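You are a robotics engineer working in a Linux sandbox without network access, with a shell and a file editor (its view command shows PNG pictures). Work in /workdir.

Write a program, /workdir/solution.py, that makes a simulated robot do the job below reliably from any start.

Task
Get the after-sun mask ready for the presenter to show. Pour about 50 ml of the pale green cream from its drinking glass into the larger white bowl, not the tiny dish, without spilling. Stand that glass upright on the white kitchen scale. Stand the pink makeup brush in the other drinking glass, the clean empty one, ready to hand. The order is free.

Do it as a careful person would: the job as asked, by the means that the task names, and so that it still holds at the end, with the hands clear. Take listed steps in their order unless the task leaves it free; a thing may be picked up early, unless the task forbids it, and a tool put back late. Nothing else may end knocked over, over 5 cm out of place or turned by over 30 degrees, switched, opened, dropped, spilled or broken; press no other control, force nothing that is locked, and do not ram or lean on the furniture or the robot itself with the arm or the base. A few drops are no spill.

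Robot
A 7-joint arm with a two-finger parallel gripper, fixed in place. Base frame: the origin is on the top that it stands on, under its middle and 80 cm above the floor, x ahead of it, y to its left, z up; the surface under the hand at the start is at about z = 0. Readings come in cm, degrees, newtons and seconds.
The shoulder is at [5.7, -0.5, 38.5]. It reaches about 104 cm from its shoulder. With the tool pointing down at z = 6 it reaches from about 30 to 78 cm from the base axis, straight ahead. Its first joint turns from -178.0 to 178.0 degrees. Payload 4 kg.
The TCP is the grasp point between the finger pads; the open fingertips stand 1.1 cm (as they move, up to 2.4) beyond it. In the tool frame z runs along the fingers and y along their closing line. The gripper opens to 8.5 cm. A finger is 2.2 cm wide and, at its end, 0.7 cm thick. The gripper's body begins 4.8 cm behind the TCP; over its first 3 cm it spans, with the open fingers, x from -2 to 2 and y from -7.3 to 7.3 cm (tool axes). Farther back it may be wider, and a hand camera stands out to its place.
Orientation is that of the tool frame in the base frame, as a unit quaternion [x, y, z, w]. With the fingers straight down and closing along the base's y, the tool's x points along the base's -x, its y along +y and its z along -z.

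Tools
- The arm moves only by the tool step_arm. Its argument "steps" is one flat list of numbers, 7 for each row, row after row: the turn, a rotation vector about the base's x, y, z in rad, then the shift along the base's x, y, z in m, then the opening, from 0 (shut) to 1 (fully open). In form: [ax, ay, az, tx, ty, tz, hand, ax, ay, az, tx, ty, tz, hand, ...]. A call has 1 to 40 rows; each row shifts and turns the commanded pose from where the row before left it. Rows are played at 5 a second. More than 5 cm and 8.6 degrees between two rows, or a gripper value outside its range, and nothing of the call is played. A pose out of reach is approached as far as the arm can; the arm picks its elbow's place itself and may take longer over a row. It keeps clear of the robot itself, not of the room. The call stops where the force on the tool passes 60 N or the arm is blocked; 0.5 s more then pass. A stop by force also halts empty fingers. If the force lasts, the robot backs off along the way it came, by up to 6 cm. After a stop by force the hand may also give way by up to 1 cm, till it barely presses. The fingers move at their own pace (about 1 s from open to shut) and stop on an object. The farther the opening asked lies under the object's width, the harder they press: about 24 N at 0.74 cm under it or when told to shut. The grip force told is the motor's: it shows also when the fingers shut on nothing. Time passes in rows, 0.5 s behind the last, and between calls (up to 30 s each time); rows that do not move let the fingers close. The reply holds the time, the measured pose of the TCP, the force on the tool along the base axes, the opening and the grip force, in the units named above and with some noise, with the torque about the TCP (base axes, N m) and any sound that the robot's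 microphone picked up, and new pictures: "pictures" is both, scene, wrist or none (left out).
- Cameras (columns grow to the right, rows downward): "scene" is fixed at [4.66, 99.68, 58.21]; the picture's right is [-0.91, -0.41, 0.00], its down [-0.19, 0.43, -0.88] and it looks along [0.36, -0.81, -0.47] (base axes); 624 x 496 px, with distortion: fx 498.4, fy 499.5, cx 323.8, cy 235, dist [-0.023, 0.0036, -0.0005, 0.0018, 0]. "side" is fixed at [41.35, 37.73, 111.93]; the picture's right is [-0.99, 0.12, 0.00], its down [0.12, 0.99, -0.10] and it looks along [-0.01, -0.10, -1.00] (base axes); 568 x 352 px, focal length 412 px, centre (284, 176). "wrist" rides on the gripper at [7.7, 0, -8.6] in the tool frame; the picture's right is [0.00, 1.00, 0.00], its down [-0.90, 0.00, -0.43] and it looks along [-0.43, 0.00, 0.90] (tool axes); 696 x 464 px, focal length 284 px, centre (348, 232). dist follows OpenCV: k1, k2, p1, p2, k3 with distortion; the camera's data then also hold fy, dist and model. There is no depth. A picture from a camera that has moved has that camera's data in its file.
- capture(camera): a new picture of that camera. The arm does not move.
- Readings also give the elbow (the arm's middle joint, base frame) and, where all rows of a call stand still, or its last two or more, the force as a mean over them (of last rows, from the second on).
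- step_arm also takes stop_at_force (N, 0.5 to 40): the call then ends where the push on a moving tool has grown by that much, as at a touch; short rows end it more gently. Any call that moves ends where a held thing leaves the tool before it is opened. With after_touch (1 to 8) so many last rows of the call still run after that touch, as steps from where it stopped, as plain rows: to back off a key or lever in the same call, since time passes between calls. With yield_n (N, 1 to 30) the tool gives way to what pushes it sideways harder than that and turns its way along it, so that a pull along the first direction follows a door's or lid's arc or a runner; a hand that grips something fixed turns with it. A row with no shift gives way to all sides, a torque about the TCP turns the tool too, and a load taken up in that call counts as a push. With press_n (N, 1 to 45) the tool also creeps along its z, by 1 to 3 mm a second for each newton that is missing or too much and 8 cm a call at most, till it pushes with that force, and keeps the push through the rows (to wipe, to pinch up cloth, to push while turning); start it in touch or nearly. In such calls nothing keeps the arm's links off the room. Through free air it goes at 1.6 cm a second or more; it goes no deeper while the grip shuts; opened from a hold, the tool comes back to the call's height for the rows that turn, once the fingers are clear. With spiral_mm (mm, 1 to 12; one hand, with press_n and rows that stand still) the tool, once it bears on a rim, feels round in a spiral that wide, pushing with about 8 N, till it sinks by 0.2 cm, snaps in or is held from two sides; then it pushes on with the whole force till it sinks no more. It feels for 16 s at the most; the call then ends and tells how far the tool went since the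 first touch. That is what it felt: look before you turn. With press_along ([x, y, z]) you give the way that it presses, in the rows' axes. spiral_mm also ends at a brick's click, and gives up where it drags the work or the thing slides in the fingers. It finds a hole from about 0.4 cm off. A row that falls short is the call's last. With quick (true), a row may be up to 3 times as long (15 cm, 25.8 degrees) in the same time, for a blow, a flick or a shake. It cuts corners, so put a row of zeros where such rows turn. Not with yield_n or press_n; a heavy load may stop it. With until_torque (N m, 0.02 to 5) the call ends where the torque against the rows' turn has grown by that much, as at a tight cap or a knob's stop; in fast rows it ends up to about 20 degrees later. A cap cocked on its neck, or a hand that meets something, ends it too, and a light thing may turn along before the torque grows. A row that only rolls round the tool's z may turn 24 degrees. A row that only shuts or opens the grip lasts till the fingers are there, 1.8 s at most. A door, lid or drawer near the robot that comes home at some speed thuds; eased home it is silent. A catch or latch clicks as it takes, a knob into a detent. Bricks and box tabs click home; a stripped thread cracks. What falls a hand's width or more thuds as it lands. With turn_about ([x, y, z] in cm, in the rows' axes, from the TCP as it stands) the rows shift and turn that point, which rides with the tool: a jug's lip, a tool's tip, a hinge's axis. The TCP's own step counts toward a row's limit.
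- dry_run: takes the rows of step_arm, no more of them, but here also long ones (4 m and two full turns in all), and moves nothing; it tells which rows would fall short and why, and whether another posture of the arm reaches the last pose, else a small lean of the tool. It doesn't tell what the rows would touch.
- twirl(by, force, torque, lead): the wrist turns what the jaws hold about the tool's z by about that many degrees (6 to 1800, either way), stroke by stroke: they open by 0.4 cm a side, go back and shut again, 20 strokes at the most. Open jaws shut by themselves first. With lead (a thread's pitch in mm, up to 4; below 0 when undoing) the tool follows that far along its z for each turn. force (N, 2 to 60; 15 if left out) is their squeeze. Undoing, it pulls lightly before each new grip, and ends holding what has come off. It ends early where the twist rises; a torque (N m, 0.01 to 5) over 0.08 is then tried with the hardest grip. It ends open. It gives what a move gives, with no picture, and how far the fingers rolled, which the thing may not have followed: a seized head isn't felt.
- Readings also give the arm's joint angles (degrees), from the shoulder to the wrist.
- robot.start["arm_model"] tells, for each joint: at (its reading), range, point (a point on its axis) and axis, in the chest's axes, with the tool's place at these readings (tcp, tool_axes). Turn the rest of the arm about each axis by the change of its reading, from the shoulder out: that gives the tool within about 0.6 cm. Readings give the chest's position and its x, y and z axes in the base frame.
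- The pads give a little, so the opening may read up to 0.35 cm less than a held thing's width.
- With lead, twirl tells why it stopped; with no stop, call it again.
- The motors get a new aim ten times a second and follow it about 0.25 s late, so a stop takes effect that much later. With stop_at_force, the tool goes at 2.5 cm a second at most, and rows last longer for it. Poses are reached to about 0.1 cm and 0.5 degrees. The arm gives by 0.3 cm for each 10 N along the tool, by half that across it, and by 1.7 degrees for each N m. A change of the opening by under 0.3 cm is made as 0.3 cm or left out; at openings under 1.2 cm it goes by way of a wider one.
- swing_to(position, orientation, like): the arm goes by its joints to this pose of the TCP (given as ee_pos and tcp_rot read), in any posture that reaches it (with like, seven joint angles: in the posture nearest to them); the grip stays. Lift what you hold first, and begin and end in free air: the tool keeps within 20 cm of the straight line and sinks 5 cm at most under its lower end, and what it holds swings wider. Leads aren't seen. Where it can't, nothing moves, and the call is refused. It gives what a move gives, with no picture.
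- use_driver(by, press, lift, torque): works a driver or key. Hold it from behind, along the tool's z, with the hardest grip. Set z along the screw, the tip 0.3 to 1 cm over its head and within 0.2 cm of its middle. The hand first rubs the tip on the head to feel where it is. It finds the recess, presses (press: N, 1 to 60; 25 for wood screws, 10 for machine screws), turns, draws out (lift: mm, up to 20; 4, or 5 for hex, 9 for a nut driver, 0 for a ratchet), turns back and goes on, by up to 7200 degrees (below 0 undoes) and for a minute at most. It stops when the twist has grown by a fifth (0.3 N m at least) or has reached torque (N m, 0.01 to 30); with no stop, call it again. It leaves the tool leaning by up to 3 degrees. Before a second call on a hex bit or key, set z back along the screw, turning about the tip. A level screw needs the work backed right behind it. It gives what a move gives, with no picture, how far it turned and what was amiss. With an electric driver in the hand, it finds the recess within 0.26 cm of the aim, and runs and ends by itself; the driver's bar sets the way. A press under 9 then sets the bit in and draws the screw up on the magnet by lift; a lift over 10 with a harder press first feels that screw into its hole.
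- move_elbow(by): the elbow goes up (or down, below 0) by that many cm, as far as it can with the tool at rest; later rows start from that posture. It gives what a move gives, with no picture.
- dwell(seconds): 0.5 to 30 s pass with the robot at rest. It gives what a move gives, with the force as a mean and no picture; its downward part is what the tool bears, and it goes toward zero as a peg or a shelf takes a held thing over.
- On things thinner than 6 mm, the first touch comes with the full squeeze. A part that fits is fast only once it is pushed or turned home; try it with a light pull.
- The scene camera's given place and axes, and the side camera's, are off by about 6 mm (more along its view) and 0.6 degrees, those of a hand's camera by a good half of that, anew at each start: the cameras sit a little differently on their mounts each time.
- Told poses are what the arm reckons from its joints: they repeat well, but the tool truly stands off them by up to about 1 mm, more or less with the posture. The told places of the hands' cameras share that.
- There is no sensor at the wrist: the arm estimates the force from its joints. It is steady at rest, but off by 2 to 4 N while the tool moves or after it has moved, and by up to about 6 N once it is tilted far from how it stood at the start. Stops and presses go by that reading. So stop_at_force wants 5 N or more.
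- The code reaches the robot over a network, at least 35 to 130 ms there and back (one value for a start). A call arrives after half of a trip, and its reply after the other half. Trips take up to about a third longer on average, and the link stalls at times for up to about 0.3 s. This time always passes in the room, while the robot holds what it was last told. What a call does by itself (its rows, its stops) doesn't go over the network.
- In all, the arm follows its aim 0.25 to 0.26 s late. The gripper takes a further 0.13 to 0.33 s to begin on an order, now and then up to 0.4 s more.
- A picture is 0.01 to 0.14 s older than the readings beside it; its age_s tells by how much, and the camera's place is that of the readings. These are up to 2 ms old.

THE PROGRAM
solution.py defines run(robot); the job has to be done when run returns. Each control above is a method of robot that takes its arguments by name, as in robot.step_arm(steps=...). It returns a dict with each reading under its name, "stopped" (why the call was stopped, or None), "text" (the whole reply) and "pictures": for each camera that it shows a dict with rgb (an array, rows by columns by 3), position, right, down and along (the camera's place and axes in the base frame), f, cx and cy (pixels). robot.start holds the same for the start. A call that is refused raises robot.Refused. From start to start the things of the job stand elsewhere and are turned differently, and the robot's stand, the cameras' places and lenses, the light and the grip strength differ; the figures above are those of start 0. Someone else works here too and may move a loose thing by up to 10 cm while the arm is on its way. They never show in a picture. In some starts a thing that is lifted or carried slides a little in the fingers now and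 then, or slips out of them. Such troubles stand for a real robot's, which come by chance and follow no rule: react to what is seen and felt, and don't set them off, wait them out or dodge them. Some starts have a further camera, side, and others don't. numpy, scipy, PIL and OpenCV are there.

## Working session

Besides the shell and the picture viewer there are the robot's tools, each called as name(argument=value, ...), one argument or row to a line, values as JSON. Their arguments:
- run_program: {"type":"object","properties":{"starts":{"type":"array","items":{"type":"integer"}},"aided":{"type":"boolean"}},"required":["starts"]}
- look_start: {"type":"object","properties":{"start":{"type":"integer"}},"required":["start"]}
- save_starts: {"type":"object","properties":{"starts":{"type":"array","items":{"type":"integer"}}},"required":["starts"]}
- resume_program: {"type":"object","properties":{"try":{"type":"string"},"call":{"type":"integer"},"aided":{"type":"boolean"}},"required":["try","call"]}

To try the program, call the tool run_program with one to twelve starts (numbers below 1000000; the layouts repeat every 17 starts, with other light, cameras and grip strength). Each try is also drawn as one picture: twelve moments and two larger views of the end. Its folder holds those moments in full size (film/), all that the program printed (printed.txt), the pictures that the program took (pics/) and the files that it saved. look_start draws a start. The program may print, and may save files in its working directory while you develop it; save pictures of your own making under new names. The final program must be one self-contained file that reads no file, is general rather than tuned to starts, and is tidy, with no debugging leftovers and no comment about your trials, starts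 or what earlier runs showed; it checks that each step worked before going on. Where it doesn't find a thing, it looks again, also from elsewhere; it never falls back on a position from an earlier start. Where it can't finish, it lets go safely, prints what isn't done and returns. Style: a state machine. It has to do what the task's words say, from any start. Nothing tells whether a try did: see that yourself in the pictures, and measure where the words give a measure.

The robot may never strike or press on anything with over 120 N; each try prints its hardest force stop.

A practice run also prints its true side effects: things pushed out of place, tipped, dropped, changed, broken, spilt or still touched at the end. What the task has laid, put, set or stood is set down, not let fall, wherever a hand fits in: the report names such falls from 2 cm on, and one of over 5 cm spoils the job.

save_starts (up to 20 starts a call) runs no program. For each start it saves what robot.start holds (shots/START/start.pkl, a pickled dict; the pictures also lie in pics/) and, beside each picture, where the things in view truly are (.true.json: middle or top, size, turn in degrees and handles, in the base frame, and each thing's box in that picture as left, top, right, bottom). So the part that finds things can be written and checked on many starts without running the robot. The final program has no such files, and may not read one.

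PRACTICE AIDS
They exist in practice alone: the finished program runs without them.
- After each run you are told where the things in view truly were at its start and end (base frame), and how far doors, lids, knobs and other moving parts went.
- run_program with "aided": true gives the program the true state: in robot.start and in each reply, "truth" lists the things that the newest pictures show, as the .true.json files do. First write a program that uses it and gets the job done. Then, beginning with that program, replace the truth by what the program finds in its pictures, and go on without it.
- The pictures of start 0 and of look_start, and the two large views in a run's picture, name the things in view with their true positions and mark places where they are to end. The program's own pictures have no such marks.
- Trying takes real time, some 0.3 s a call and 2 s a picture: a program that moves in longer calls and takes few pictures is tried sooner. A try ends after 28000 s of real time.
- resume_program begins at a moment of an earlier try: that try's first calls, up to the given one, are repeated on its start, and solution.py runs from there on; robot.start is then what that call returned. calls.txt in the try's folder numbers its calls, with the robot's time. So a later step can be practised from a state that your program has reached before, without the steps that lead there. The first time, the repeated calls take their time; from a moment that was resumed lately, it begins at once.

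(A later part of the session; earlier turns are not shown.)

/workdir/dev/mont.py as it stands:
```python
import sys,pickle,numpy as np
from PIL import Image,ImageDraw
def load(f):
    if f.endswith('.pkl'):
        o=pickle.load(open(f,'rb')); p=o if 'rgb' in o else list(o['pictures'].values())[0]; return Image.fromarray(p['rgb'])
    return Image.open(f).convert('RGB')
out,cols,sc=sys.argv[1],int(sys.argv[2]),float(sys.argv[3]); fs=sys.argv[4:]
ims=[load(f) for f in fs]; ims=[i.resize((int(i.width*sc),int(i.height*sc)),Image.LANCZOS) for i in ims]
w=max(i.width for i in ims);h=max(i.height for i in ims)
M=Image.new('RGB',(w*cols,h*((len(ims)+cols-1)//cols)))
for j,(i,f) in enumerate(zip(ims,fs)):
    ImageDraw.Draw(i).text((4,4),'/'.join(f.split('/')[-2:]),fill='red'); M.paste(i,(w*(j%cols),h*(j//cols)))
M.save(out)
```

View /tmp/m.png

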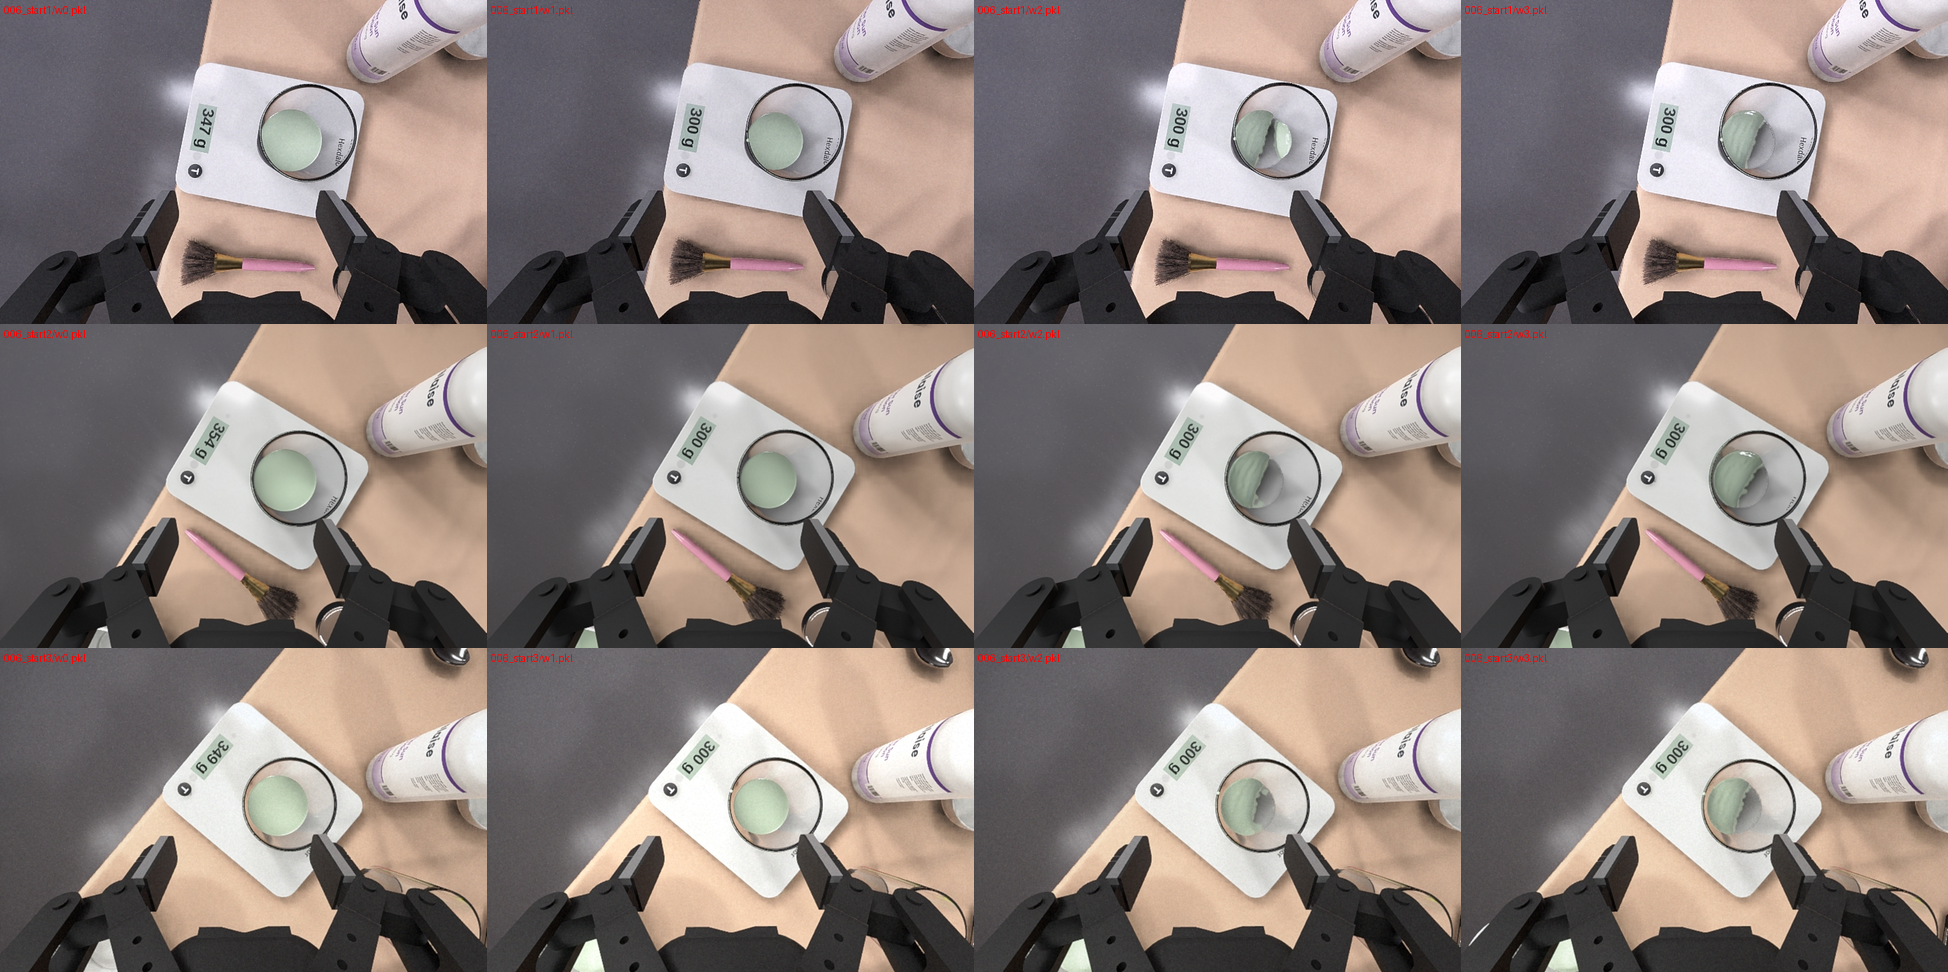

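```bash
cd /workdir; python3 dev/mont.py /tmp/m.png 4 0.7 runs/006_start2/p0_{00,75,0,1}.pkl runs/006_start2/p0_back.pkl runs/006_start2/p1_{75,1,back}.pkl runs/006_start2/p2_1.pkl runs/006_start2/p0_s.pkl runs/006_start2/p2_s.pkl runs/006_start2/bowl_end.pkl; cat runs/006_start2/printed.txt | cut -c1-170 | head -40
```

```text
survey True
s 10.0 w 8.52 0.1 [-5.  30.5 33.5] [43.6, 20.9, 4.6] 0 q [67, 47, 2, 46, 24, 84, -86] 
survey True
s 12.6 w 8.52 0.1 [-16.2   8.   28.2] [43.6, 20.9, 4.6] 0 q [7, 8, -37, 113, 10, 35, -10] 
survey True
s 15.0 w 8.52 0.0 [-11.9  -9.   30.2] [43.6, 20.9, 4.6] 0 q [-26, 41, -62, 81, 13, 68, 66] 
swing True 80
in 33.4 w 8.52 0.0 [-1.3 -0.   0.6] [43.6, 20.9, 4.6] 0 q [-9, 75, -3, 93, 122, -69, -13] 
grasp 35.5 w 7.71 37.6 [-1.3  0.   0.6] [43.6, 20.9, 4.6] 0 q [-9, 75, -3, 93, 122, -69, -13] 
lift 38.3 w 7.71 37.8 [-1.3 -0.1  0.6] [43.5, 20.9, 15.0] 0 q [-8, 61, -2, 100, 124, -73, -20] 
reach True
carried 44.7 w 7.71 36.3 [-1.2 -0.   0.7] [60.3, 55.9, 15.0] 2 q [21, 68, -19, 81, 70, -33, -25] 
down 49.0 w 7.71 36.1 [-1.2 -0.   0.8] [60.4, 55.9, 6.5] 1 q [22, 78, -17, 76, 66, -37, -18] 
open 50.3 w 8.52 0.0 [-1.2  0.1  0.8] [60.4, 55.9, 6.4] 0 q [22, 78, -17, 76, 66, -37, -18] 
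in 65.4 w 8.52 0.2 [-1.2  0.1  0.7] [60.4, 56.0, 6.4] 0 q [29, 76, -4, 76, 61, -46, -24] 
grasp 67.0 w 7.68 36.8 [-1.2 -0.   0.7] [60.3, 56.0, 6.4] 0 q [29, 76, -4, 76, 61, -46, -24] 
lift 69.5 w 7.68 37.5 [-1.2  0.   0.7] [60.4, 56.0, 15.0] 0 q [28, 66, -5, 81, 66, -42, -31] 
pour plan 90 1
reach True
carried 74.0 w 7.65 36.4 [-1.2  0.1  0.7] [38.6, 41.4, 15.1] 1 q [25, 69, 2, 69, 126, -90, -34] 
reach True
75 79.9 w 7.65 35.6 [-1.2  0.   0.8] [39.8, 42.2, 15.3] 76 q [8, 62, -16, 111, 93, -52, 74] 
TILT98 85.3 w 7.65 35.4 [-1.2  0.   0.8] [38.7, 41.5, 15.0] 99 q [3, 72, -18, 117, 81, -59, 116] 
waited 92.9 w 7.65 35.4 [-1.2 -0.   0.7] [38.7, 41.5, 15.0] 99 q [3, 71, -18, 117, 81, -59, 116] 
back 100.7 w 7.65 35.4 [-1.2  0.   0.9] [38.4, 41.4, 15.0] 1 q [24, 69, 1, 70, 127, -89, -34] 
reach True
carried 105.2 w 7.65 34.8 [-1.2  0.1  0.8] [60.4, 55.9, 14.9] 0 q [27, 66, -7, 81, 66, -41, -30] 
down 109.4 w 7.65 35.4 [-1.2  0.1  0.8] [60.4, 56.0, 6.4] 1 q [28, 76, -6, 76, 62, -44, -23] 
open 111.0 w 8.52 0.2 [-1.2  0.1  0.8] [60.4, 55.9, 6.4] 0 q [28, 76, -6, 76, 62, -44, -23] 
in 125.8 w 8.52 0.1 [-1.1  0.   0.6] [60.4, 55.9, 6.4] 0 q [33, 76, 4, 76, 58, -51, -29] 
grasp 127.7 w 7.65 37.1 [-1.   0.   0.7] [60.4, 56.0, 6.4] 0 q [33, 76, 4, 76, 58, -51, -29] 
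lift 130.2 w 7.65 37.4 [-1.  -0.   0.7] [60.4, 56.1, 15.2] 1 q [34, 66, 5, 81, 63, -48, -35] 
pour plan 90 1
reach True
carried 134.7 w 7.65 37.3 [-1.1  0.   0.7] [38.5, 41.3, 15.2] 0 q [29, 70, 11, 69, 120, -95, -32] 
reach True
75 140.6 w 7.65 37.5 [-1.1  0.   0.7] [39.7, 42.1, 15.5] 75 q [18, 60, -2, 112, 87, -64, 74] 
TILT104 147.1 w 7.65 37.6 [-1.  -0.   0.6] [38.1, 41.1, 15.4] 104 q [13, 71, -4, 118, 76, -76, 122] 
waited 154.7 w 7.65 37.3 [-1.  -0.   0.6] [38.1, 41.1, 15.4] 104 q [13, 71, -4, 118, 76, -76, 122] 
back 162.5 w 7.59 37.4 [-1.  -0.   0.6] [38.5, 41.3, 15.2] 1 q [28, 70, 10, 70, 121, -93, -32] 
```

View /tmp/m.png

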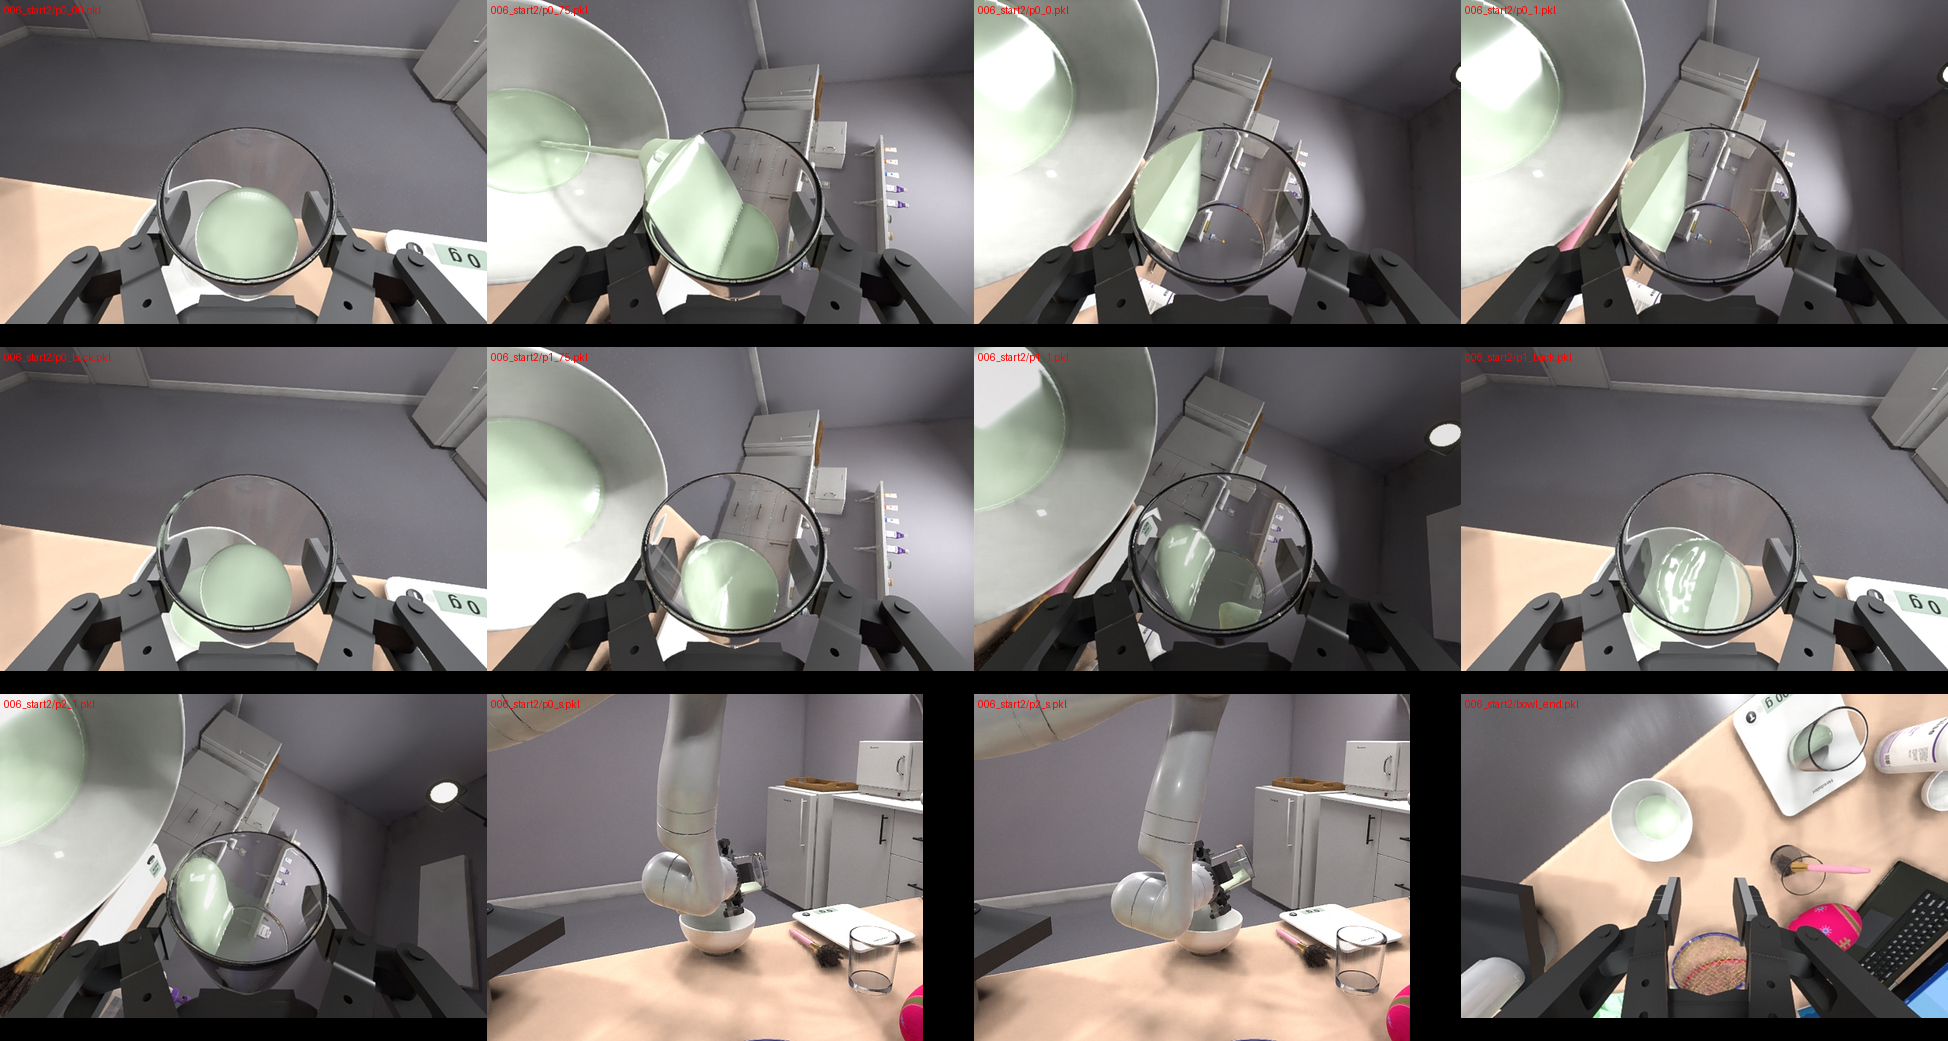

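```bash
cd /workdir; ls runs/005_start0 runs/004_start0 runs/003_start0 runs/002_start0| tr '\n' ' '; echo; cat dev/exp_pour.py; cut -c1-150 runs/005_start0/printed.txt | head -70
```

```text
runs/002_start0: back.pkl calls.txt film film.png held.pkl held_s.pkl in.pkl in_s.pkl lift.pkl onscale.pkl onscale_s.pkl over.pkl pics pre14.pkl pre7.pkl printed.txt solution.py survey.pkl  runs/003_start0: calls.txt film film.png g_pre7.pkl held0.pkl held1.pkl held2.pkl held3.pkl held4.pkl held5.pkl p0_0.pkl p0_1.pkl p0_2.pkl p0_3.pkl p0_45.pkl p0_s.pkl p1_0.pkl p1_1.pkl p1_2.pkl p1_3.pkl p1_45.pkl p1_s.pkl p2_0.pkl p2_1.pkl p2_2.pkl p2_3.pkl p2_45.pkl p2_s.pkl p3_0.pkl p3_1.pkl p3_2.pkl p3_3.pkl p3_45.pkl p3_s.pkl p4_0.pkl p4_1.pkl p4_2.pkl p4_3.pkl p4_45.pkl p4_s.pkl pics printed.txt solution.py w0.pkl w1.pkl w2.pkl w3.pkl w4.pkl w5.pkl wo0.pkl wo1.pkl wo2.pkl wo3.pkl wo4.pkl wo5.pkl  runs/004_start0: calls.txt film film.png held0.pkl held1.pkl held2.pkl held3.pkl held4.pkl p0_0.pkl p0_00.pkl p0_1.pkl p0_2.pkl p0_3.pkl p0_48.pkl p0_back.pkl p0_s.pkl p1_0.pkl p1_00.pkl p1_1.pkl p1_2.pkl p1_3.pkl p1_48.pkl p1_back.pkl p1_s.pkl p2_0.pkl p2_00.pkl p2_1.pkl p2_2.pkl p2_3.pkl p2_48.pkl p2_back.pkl p2_s.pkl p3_0.pkl p3_00.pkl p3_1.pkl p3_2.pkl p3_3.pkl p3_48.pkl p3_back.pkl p3_s.pkl pics pre.pkl printed.txt solution.py tmp.pkl w0.pkl w1.pkl w2.pkl w3.pkl w4.pkl wo0.pkl wo1.pkl wo2.pkl wo3.pkl wo4.pkl  runs/005_start0: calls.txt film film.png grasp.pkl held0.pkl held1.pkl held2.pkl held3.pkl held4.pkl held5.pkl p0_0.pkl p0_00.pkl p0_1.pkl p0_2.pkl p0_3.pkl p0_60.pkl p0_back.pkl p0_s.pkl p0_side.pkl p1_0.pkl p1_00.pkl p1_1.pkl p1_2.pkl p1_3.pkl p1_60.pkl p1_back.pkl p1_s.pkl p1_side.pkl p2_0.pkl p2_00.pkl p2_1.pkl p2_2.pkl p2_3.pkl p2_60.pkl p2_back.pkl p2_s.pkl p2_side.pkl p3_0.pkl p3_00.pkl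 p3_1.pkl p3_2.pkl p3_3.pkl p3_60.pkl p3_back.pkl p3_s.pkl p3_side.pkl p4_0.pkl p4_00.pkl p4_1.pkl p4_2.pkl p4_3.pkl p4_60.pkl p4_back.pkl p4_s.pkl p4_side.pkl pics printed.txt solution.py tmp.pkl w0.pkl w1.pkl w2.pkl w3.pkl w4.pkl w5.pkl wo0.pkl wo1.pkl wo2.pkl wo3.pkl wo4.pkl wo5.pkl 
def run(robot):
    a=A(robot); T=truth(robot.start); G='glass of mask cream'
    g=np.array(T[G]['centre']); b=np.array(T['mixing bowl']['centre']); S=np.array(T['kitchen scale pan']['top'])
    rad=lambda p: math.degrees(math.atan2(p[1],p[0]-6))
    L=48; H=6.25; u=np.array([0,0,1.])
    R=toolR(rad(g)+80,L); P=np.array([g[0],g[1],H])
    a.swing(P-R[:,2]*12+u*12,R,like=[rad(g)-20,30,0,110,0,40,-80])
    def pick(R):
        for d in (10,7.5):
            g=np.array(truth(a.snap('tmp'))[G]['centre']); P=g+[0,0,H-4.6]
            a.move(P-R[:,2]*d,R,tag='pre')
        a.move(P,R,v=0.5,tag='in',stop_at_force=8)
        a.grip(0.0); a.snap('grasp'); a.move([P[0],P[1],16],v=1,tag='lift')
    pick(R)
    R2=toolR(rad(S)+20,L); Q=np.array([S[0],S[1],H+1.8])
    def weigh(k,again=True):
        a.move(Q+[0,0,8],R2,v=2,w=4,tag='over'); o=a.snap(f'held{k}'); zf=truth(o)[G]['foot_top_z'][0]
        a.move(a.cp-[0,0,zf-1.8+0.1],v=0.5,tag='down',stop_at_force=9)
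        a.grip(1.0); q=a.cp.copy()
        a.move(q-R2[:,2]*7.5,v=1,tag='back'); o=a.snap(f'wo{k}')
        a.move(q+u*8-R2[:,2]*3,toolR(rad(S)+20,30),v=2,tag='back2'); a.snap(f'w{k}')
        if again: pick(R2)
    weigh(0)
    for k,tm in enumerate(ANG):
        b=np.array(truth(a.snap('tmp','side'))['mixing bowl']['centre'])
        az=rad(b)+70; da=math.radians(az-90+DIAG); h=np.array([math.cos(da),math.sin(da),0]); lip=np.array([b[0],b[1],0])-1.5*h
        def pose(t):
            Rt=Rot.from_rotvec(np.cross(u,h)*math.radians(t)).as_matrix()
            z=np.interp(t,[0,20,40,55,70,90],[19.5,19,17,15,13,11.5])
            return lip+u*z-Rt@(3.9*h+(9.2-H)*u), Rt@toolR(az,L)
        p,Rp=pose(0); a.move(p,Rp,v=2,w=4,tag='bowl'); a.snap(f'p{k}_00')
        a.path([pose(t) for t in np.linspace(3,60,20)],tag='60'); a.snap(f'p{k}_60')
        a.path([pose(t) for t in np.arange(61,tm+.1,1)],tag=f'{tm}'); print(a.o['joint angles'],a.o['text'].split('chest axes')[1][55:])
        for j in range(3):
            a.snap(f'p{k}_{j}'); 
            if j==0: a.snap(f'p{k}_s','scene')
            o=robot.dwell(seconds=[1,3,6][j])
        o=a.snap(f'p{k}_3')
        a.path([pose(t) for t in np.linspace(tm,0,30)[1:]],tag='0'); a.snap(f'p{k}_back'); a.snap(f'p{k}_side','side')
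        weigh(k+1,k<len(ANG)-1)
swing t 10.1 p [45.28, 28.17, 26.22] F [-1.4, -1.8, -3.2] w 8.53 0.0 ([-10.1, -0.1, 21.1], [40.0, 35.4, 4.6], 0) 
pre t 11.8 p [44.38, 29.39, 12.99] F [-2.1, -0.5, -2.2] w 8.53 0.0 ([-1.3, -0.0, 11.1], [40.0, 35.4, 4.6], 0) 
pre t 12.8 p [43.21, 30.89, 11.2] F [-1.2, -0.1, -3.0] w 8.53 0.0 ([-1.2, 0.1, 8.5], [40.0, 35.4, 4.6], 0) 
in t 16.3 p [40.01, 35.32, 6.39] F [-1.5, -2.8, 1.4] w 8.53 0.2 ([-1.3, 0.0, 1.3], [40.0, 35.4, 4.6], 0) 
grip t 18.2 p [39.99, 35.37, 6.38] F [-2.0, -3.4, 0.9] w 7.67 23.5 ([-1.3, 0.0, 1.2], [40.0, 35.4, 4.6], 0) 
lift t 20.9 p [39.95, 35.35, 16.04] F [-1.8, 0.1, -7.7] w 7.65 23.1 ([-1.3, -0.0, 1.3], [39.9, 35.4, 14.2], 0) 
over t 24.7 p [56.77, 52.04, 15.99] F [-3.8, -0.7, -5.2] w 7.65 23.0 ([-1.3, 0.0, 1.2], [56.8, 52.1, 14.2], 0) 
down t 28.6 p [56.81, 52.1, 8.18] F [-3.8, 0.2, -4.4] w 7.65 23.4 ([-1.3, -0.1, 1.3], [56.8, 52.2, 6.4], 0) 
grip t 30.0 p [56.78, 52.04, 8.18] F [-3.3, -0.1, -1.8] w 8.53 0.1 ([-1.3, -0.1, 1.3], [56.7, 52.2, 6.4], 0) 
back t 32.2 p [54.44, 46.93, 13.22] F [-2.2, 0.3, -3.1] w 8.53 0.1 ([-1.3, -0.1, 8.8], [56.7, 52.2, 6.4], 0) 
back2 t 34.1 p [55.81, 49.98, 18.25] F [-2.2, -1.0, -2.1] w 8.53 0.1 ([-3.9, -0.1, 11.5], [56.7, 52.2, 6.4], 0) 
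pre t 36.0 p [53.58, 45.33, 14.82] F [-3.8, 1.1, -1.9] w 8.53 0.1 ([-1.2, 0.0, 11.2], [56.7, 52.2, 6.4], 0) 
pre t 36.9 p [54.33, 46.99, 13.16] F [-3.5, -0.4, -1.0] w 8.53 0.1 ([-1.2, 0.0, 8.8], [56.7, 52.2, 6.4], 0) 
in t 40.5 p [56.55, 52.09, 8.17] F [-3.5, -0.5, -1.0] w 8.53 0.0 ([-1.2, 0.1, 1.3], [56.7, 52.2, 6.4], 0) 
grip t 42.4 p [56.57, 52.05, 8.24] F [-3.5, 0.0, -1.7] w 7.65 23.1 ([-1.3, -0.0, 1.3], [56.6, 52.2, 6.4], 0) 
lift t 44.7 p [56.58, 52.12, 16.08] F [-4.0, 0.7, -6.2] w 7.65 23.4 ([-1.3, -0.1, 1.4], [56.6, 52.3, 14.2], 0) 
bowl t 50.6 p [16.27, 21.64, 16.66] F [-1.1, -0.4, -6.1] w 7.65 23.5 ([-1.3, -0.0, 1.5], [16.1, 21.8, 14.7], 2) 
60 t 55.3 p [15.86, 21.29, 16.33] F [-1.5, 1.5, -5.3] w 7.65 23.4 ([-1.3, -0.0, 1.4], [14.5, 20.3, 15.4], 60) 
75 t 59.0 p [16.27, 21.67, 15.67] F [-0.9, 1.8, -4.8] w 7.65 23.6 ([-1.3, -0.0, 1.4], [14.8, 20.6, 15.2], 75) 
[43.5, 75.4, 29.9, 102.3, 135.5, -103.4, -61.0] 
0 t 77.7 p [16.26, 21.65, 16.64] F [-1.5, -0.7, -6.4] w 7.65 23.8 ([-1.3, -0.1, 1.4], [16.1, 21.7, 14.7], 2) 
over t 83.9 p [56.79, 51.91, 16.05] F [-1.8, -0.1, -4.9] w 7.65 23.5 ([-1.6, 0.0, 1.7], [56.9, 52.1, 13.7], 9) 
down t 87.4 p [56.82, 51.81, 9.42] F [-2.4, 0.5, -5.2] w 7.65 23.6 ([-1.7, -0.0, 1.8], [56.9, 52.0, 7.0], 9) 
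grip t 88.8 p [56.81, 51.81, 9.43] F [-2.8, 1.5, -1.4] w 8.53 0.0 ([-2.6, -0.0, 1.7], [56.6, 51.4, 6.4], 0) 
back t 91.1 p [54.48, 46.73, 14.46] F [-2.0, -0.1, -1.7] w 8.53 0.1 ([-2.5, -0.0, 9.2], [56.6, 51.4, 6.4], 0) 
back2 t 93.2 p [55.79, 49.74, 19.39] F [-2.5, 0.6, -1.7] w 8.53 0.1 ([-4.9, 0.0, 12.2], [56.6, 51.4, 6.4], 0) 
pre t 95.2 p [53.56, 44.31, 14.9] F [-3.3, 0.0, -1.4] w 8.53 0.1 ([-1.1, -0.2, 11.4], [56.6, 51.4, 6.4], 0) 
pre t 96.1 p [54.27, 46.05, 13.09] F [-2.4, 0.0, -0.7] w 8.53 0.1 ([-1.0, -0.1, 8.8], [56.6, 51.4, 6.4], 0) 
in t 99.7 p [56.58, 51.15, 8.26] F [-4.1, -0.3, -1.8] w 8.53 0.1 ([-1.2, -0.1, 1.4], [56.6, 51.4, 6.4], 0) 
grip t 101.6 p [56.54, 51.13, 8.25] F [-4.2, -0.3, -1.7] w 7.65 24.0 ([-1.2, -0.1, 1.4], [56.6, 51.4, 6.4], 0) 
lift t 103.9 p [56.56, 51.08, 16.18] F [-2.4, 0.4, -6.7] w 7.65 23.9 ([-1.2, -0.1, 1.4], [56.6, 51.3, 14.4], 0) 
bowl t 109.6 p [16.31, 21.59, 16.69] F [-1.3, -0.3, -6.0] w 7.65 23.5 ([-1.5, 0.1, 1.6], [16.2, 21.8, 14.5], 7) 
60 t 114.3 p [15.98, 21.24, 16.31] F [2.8, 3.0, -2.6] w 7.65 23.7 ([-1.5, 0.1, 2.1], [14.0, 20.3, 15.0], 59) 
80 t 119.0 p [16.52, 21.82, 15.56] F [-1.4, 2.1, -6.1] w 7.65 23.8 ([-1.4, 0.1, 2.1], [14.3, 20.7, 15.0], 79) 
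[41.9, 77.2, 27.1, 99.3, 136.8, -105.0, -67.0] 
0 t 137.7 p [16.26, 21.61, 16.61] F [-2.0, -0.7, -5.9] w 7.65 23.8 ([-1.5, 0.0, 2.1], [15.9, 22.1, 14.1], 13) 
over t 143.7 p [56.81, 51.79, 16.02] F [-2.6, 0.1, -4.7] w 7.65 23.8 ([-1.4, 0.1, 2.1], [57.1, 52.3, 13.6], 13) 
down t 147.2 p [56.84, 51.8, 9.79] F [-4.3, 0.5, -3.9] w 7.65 23.1 ([-1.4, 0.1, 2.1], [57.2, 52.3, 7.3], 13) 
grip t 148.5 p [56.84, 51.81, 9.81] F [-3.2, 0.6, -2.4] w 8.53 0.1 ([-2.7, 0.1, 2.1], [56.8, 51.5, 6.4], 0) 
back t 150.7 p [54.5, 46.57, 14.91] F [-2.4, 1.2, -2.3] w 8.53 0.0 ([-2.7, 0.0, 9.7], [56.8, 51.5, 6.4], 0) 
back2 t 152.9 p [55.84, 49.69, 19.78] F [-2.2, -1.2, -1.3] w 8.53 0.1 ([-4.8, 0.1, 12.6], [56.8, 51.5, 6.4], 0) 
pre t 155.2 p [53.77, 44.28, 14.82] F [-3.3, 0.4, -1.5] w 8.53 0.1 ([-1.0, -0.2, 11.5], [56.8, 51.5, 6.4], 0) 
pre t 156.2 p [54.52, 46.05, 13.06] F [-2.6, -0.1, -0.2] w 8.53 0.0 ([-1.0, -0.2, 8.8], [56.8, 51.5, 6.4], 0) 
in t 159.7 p [56.74, 51.15, 8.08] F [-3.2, -0.4, -2.1] w 8.53 0.1 ([-1.0, -0.1, 1.4], [56.8, 51.5, 6.4], 0) 
grip t 161.8 p [56.73, 51.14, 8.16] F [-3.1, -0.3, -1.9] w 7.65 23.6 ([-1.0, 0.0, 1.5], [56.9, 51.5, 6.4], 0) 
lift t 164.1 p [56.79, 51.06, 16.09] F [-3.5, -0.6, -5.9] w 7.65 23.9 ([-1.1, -0.0, 1.5], [56.9, 51.4, 14.3], 0) 
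bowl t 170.0 p [16.15, 21.47, 16.61] F [-0.7, 0.5, -5.6] w 7.65 23.6 ([-1.1, -0.0, 1.5], [15.9, 21.7, 14.8], 0) 
60 t 174.7 p [15.68, 21.09, 16.22] F [-1.2, 2.7, -4.7] w 7.65 23.7 ([-1.1, 0.0, 1.4], [14.3, 20.3, 15.3], 60) 
85 t 180.4 p [16.67, 21.88, 15.46] F [-1.8, 3.7, -5.2] w 7.65 23.8 ([-1.1, -0.0, 1.4], [15.1, 21.0, 15.3], 85) 
[38.3, 78.1, 21.6, 96.9, 139.0, -104.5, -74.0] 
0 t 199.2 p [16.18, 21.46, 16.52] F [-1.4, -1.2, -5.7] w 7.65 23.5 ([-1.3, 0.0, 1.4], [16.1, 21.6, 14.6], 4) 
over t 205.2 p [56.72, 51.62, 15.97] F [-3.6, 0.3, -4.7] w 7.65 23.1 ([-1.2, 0.1, 1.4], [56.9, 51.8, 14.1], 4) 
down t 208.9 p [56.72, 51.64, 8.48] F [-3.2, 0.8, -4.0] w 7.65 23.5 ([-1.2, 0.1, 1.5], [56.9, 51.9, 6.6], 4) 
grip t 210.3 p [56.71, 51.64, 8.47] F [-3.0, 0.7, -0.9] w 8.53 0.0 ([-1.5, 0.1, 1.5], [56.8, 51.7, 6.4], 0) 
back t 212.5 p [54.44, 46.5, 13.53] F [-2.5, 1.1, -2.3] w 8.53 0.0 ([-1.4, 0.0, 9.0], [56.8, 51.7, 6.4], 0) 
back2 t 214.8 p [55.77, 49.54, 18.55] F [-2.1, -0.8, -1.7] w 8.53 0.0 ([-3.9, -0.0, 11.7], [56.8, 51.7, 6.4], 0) 
pre t 217.2 p [53.68, 44.38, 14.81] F [-2.5, 0.6, -1.6] w 8.53 0.1 ([-0.8, -0.2, 11.5], [56.8, 51.7, 6.4], 0) 
pre t 218.1 p [54.37, 46.08, 13.09] F [-4.0, 0.2, -2.3] w 8.53 0.2 ([-0.8, -0.1, 9.0], [56.8, 51.7, 6.4], 0) 
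in t 221.7 p [56.64, 51.19, 8.13] F [-3.3, -0.4, -0.7] w 8.53 0.0 ([-0.9, -0.1, 1.6], [56.8, 51.7, 6.4], 0) 
grip t 223.6 p [56.64, 51.15, 8.11] F [-2.6, -0.2, -0.5] w 7.6 23.7 ([-0.9, 0.0, 1.6], [56.9, 51.7, 6.4], 0) 
lift t 225.9 p [56.63, 51.19, 15.97] F [-3.3, 0.7, -5.9] w 7.6 23.4 ([-0.8, -0.0, 1.6], [56.9, 51.8, 14.3], 0) 
bowl t 231.8 p [16.12, 21.31, 16.56] F [-0.2, 0.1, -5.8] w 7.6 23.8 ([-0.9, -0.1, 1.6], [15.7, 21.7, 14.8], 3) 
60 t 236.5 p [15.66, 20.94, 16.24] F [-1.0, 2.0, -5.1] w 7.6 22.8 ([-1.0, 0.0, 1.6], [14.1, 20.3, 15.3], 60) 
90 t 243.2 p [16.85, 21.92, 15.32] F [-1.4, 4.9, -5.3] w 7.6 24.1 ([-0.9, 0.0, 1.6], [15.1, 21.2, 15.3], 90) 
[36.4, 80.4, 18.8, 94.2, 140.3, -106.2, -79.8] 
0 t 261.9 p [16.09, 21.24, 16.55] F [-1.9, 0.1, -6.2] w 7.6 23.4 ([-1.0, 0.0, 1.7], [15.7, 21.7, 14.7], 3) 
over t 267.9 p [56.65, 51.4, 15.99] F [-3.9, -0.5, -4.5] w 7.6 23.2 ([-0.9, -0.0, 1.7], [56.9, 52.0, 14.2], 3) 
down t 271.8 p [56.74, 51.39, 8.34] F [-3.6, 0.3, -4.6] w 7.6 22.7 ([-0.8, -0.0, 1.7], [57.0, 52.0, 6.6], 3) 
grip t 273.2 p [56.64, 51.44, 8.37] F [-3.1, 0.0, -3.1] w 8.53 0.0 ([-1.1, -0.1, 1.8], [56.8, 52.0, 6.4], 0) 
back t 275.4 p [54.33, 46.27, 13.46] F [-2.6, 0.4, -1.3] w 8.53 0.1 ([-1.0, -0.1, 9.4], [56.8, 52.0, 6.4], 0) 
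```

```bash
cd /workdir; python3 dev/mont.py /tmp/m.png 5 0.56 $(for k in 0 1 2 3 4; do echo runs/005_start0/p${k}_{60,0,3,back}.pkl runs/005_start0/w$((k+1)).pkl; done)
```

```text
(no output)
```

View /tmp/m.png

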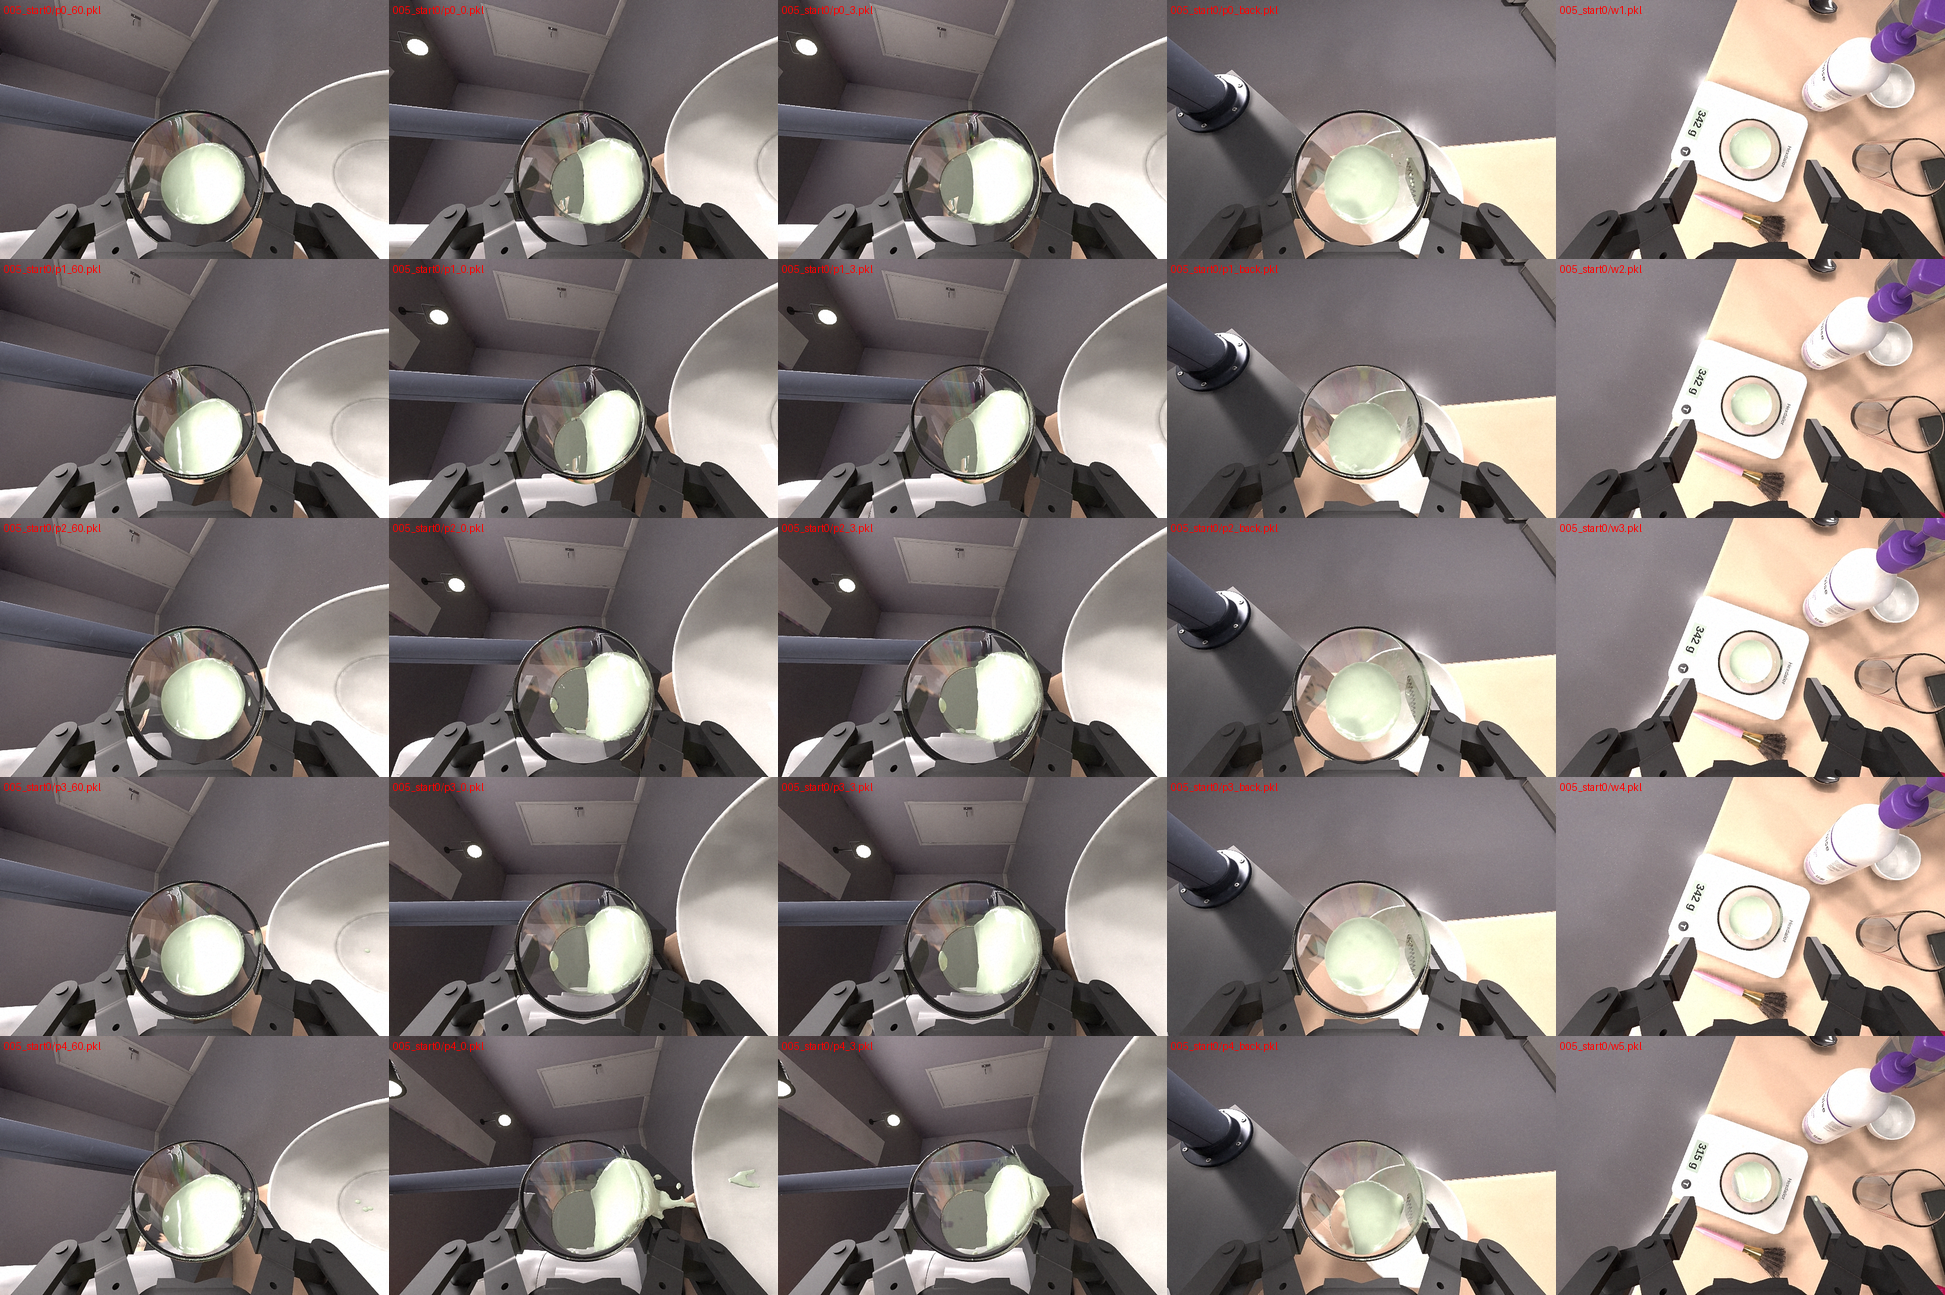

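```bash
cd /workdir; python3 dev/mont.py /tmp/m.png 5 0.56 $(for s in 1 3; do for k in 0 1; do echo runs/006_start$s/p${k}_{00,75,0,1,back}.pkl; done; done); cat runs/006_start1/calls.txt | head -40; ls runs/006_start1/pics | head -100 | tr '\n' ' '
```

```text
1 11.2 s swing_to
2 11.3 s capture
3 13.9 s step_arm
4 14.1 s capture
5 16.4 s step_arm
6 16.6 s capture
7 16.7 s capture
8 17.8 s step_arm
9 29.5 s swing_to
10 29.6 s capture
11 31.7 s step_arm
12 31.8 s capture
13 35.6 s step_arm
14 37.5 s step_arm
15 37.7 s capture
16 40.5 s step_arm
17 40.6 s dry_run
18 47.6 s step_arm
19 47.7 s capture
20 52.0 s step_arm
21 53.6 s step_arm
22 55.8 s step_arm
23 57.2 s step_arm
24 59.1 s step_arm
25 59.2 s capture
26 60.3 s step_arm
27 62.1 s step_arm
28 62.2 s capture
29 64.5 s step_arm
30 64.6 s capture
31 68.4 s step_arm
32 70.5 s step_arm
33 70.7 s capture
34 73.1 s step_arm
35 73.3 s dry_run
36 80.1 s step_arm
37 80.3 s capture
38 80.4 s dry_run
39 86.4 s step_arm
40 86.5 s capture
000_scene.json 000_scene.png 000_side.json 000_side.png 000_wrist.json 000_wrist.png 003_wrist.json 003_wrist.png 005_wrist.json 005_wrist.png 008_wrist.json 008_wrist.png 009_scene.json 009_scene.png 013_wrist.json 013_wrist.png 015_wrist.json 015_wrist.png 019_wrist.json 019_wrist.png 024_wrist.json 024_wrist.png 032_wrist.json 032_wrist.png 035_wrist.json 035_wrist.png 038_wrist.json 038_wrist.png 042_wrist.json 042_wrist.png 047_wrist.json 047_wrist.png 051_wrist.json 051_wrist.png 054_wrist.json 054_wrist.png 057_wrist.json 057_wrist.png 058_scene.json 058_scene.png 061_wrist.json 061_wrist.png 065_wrist.json 065_wrist.png 072_wrist.json 072_wrist.png 076_wrist.json 076_wrist.png 078_wrist.json 078_wrist.png 082_wrist.json 082_wrist.png 087_wrist.json 087_wrist.png 090_wrist.json 090_wrist.png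 093_wrist.json 093_wrist.png 095_wrist.json 095_wrist.png 096_scene.json 096_scene.png 098_wrist.json 098_wrist.png 102_wrist.json 102_wrist.png 109_wrist.json 109_wrist.png 112_wrist.json 112_wrist.png 114_wrist.json 114_wrist.png 118_wrist.json 118_wrist.png 122_wrist.json 122_wrist.png 126_wrist.json 126_wrist.png 128_wrist.json 128_wrist.png 131_wrist.json 131_wrist.png 132_scene.json 132_scene.png 134_wrist.json 134_wrist.png 138_wrist.json 138_wrist.png 144_wrist.json 144_wrist.png 149_wrist.json 149_wrist.png 151_wrist.json 151_wrist.png 155_wrist.json 155_wrist.png 157_wrist.json 157_wrist.png 160_wrist.json 160_wrist.png 
```

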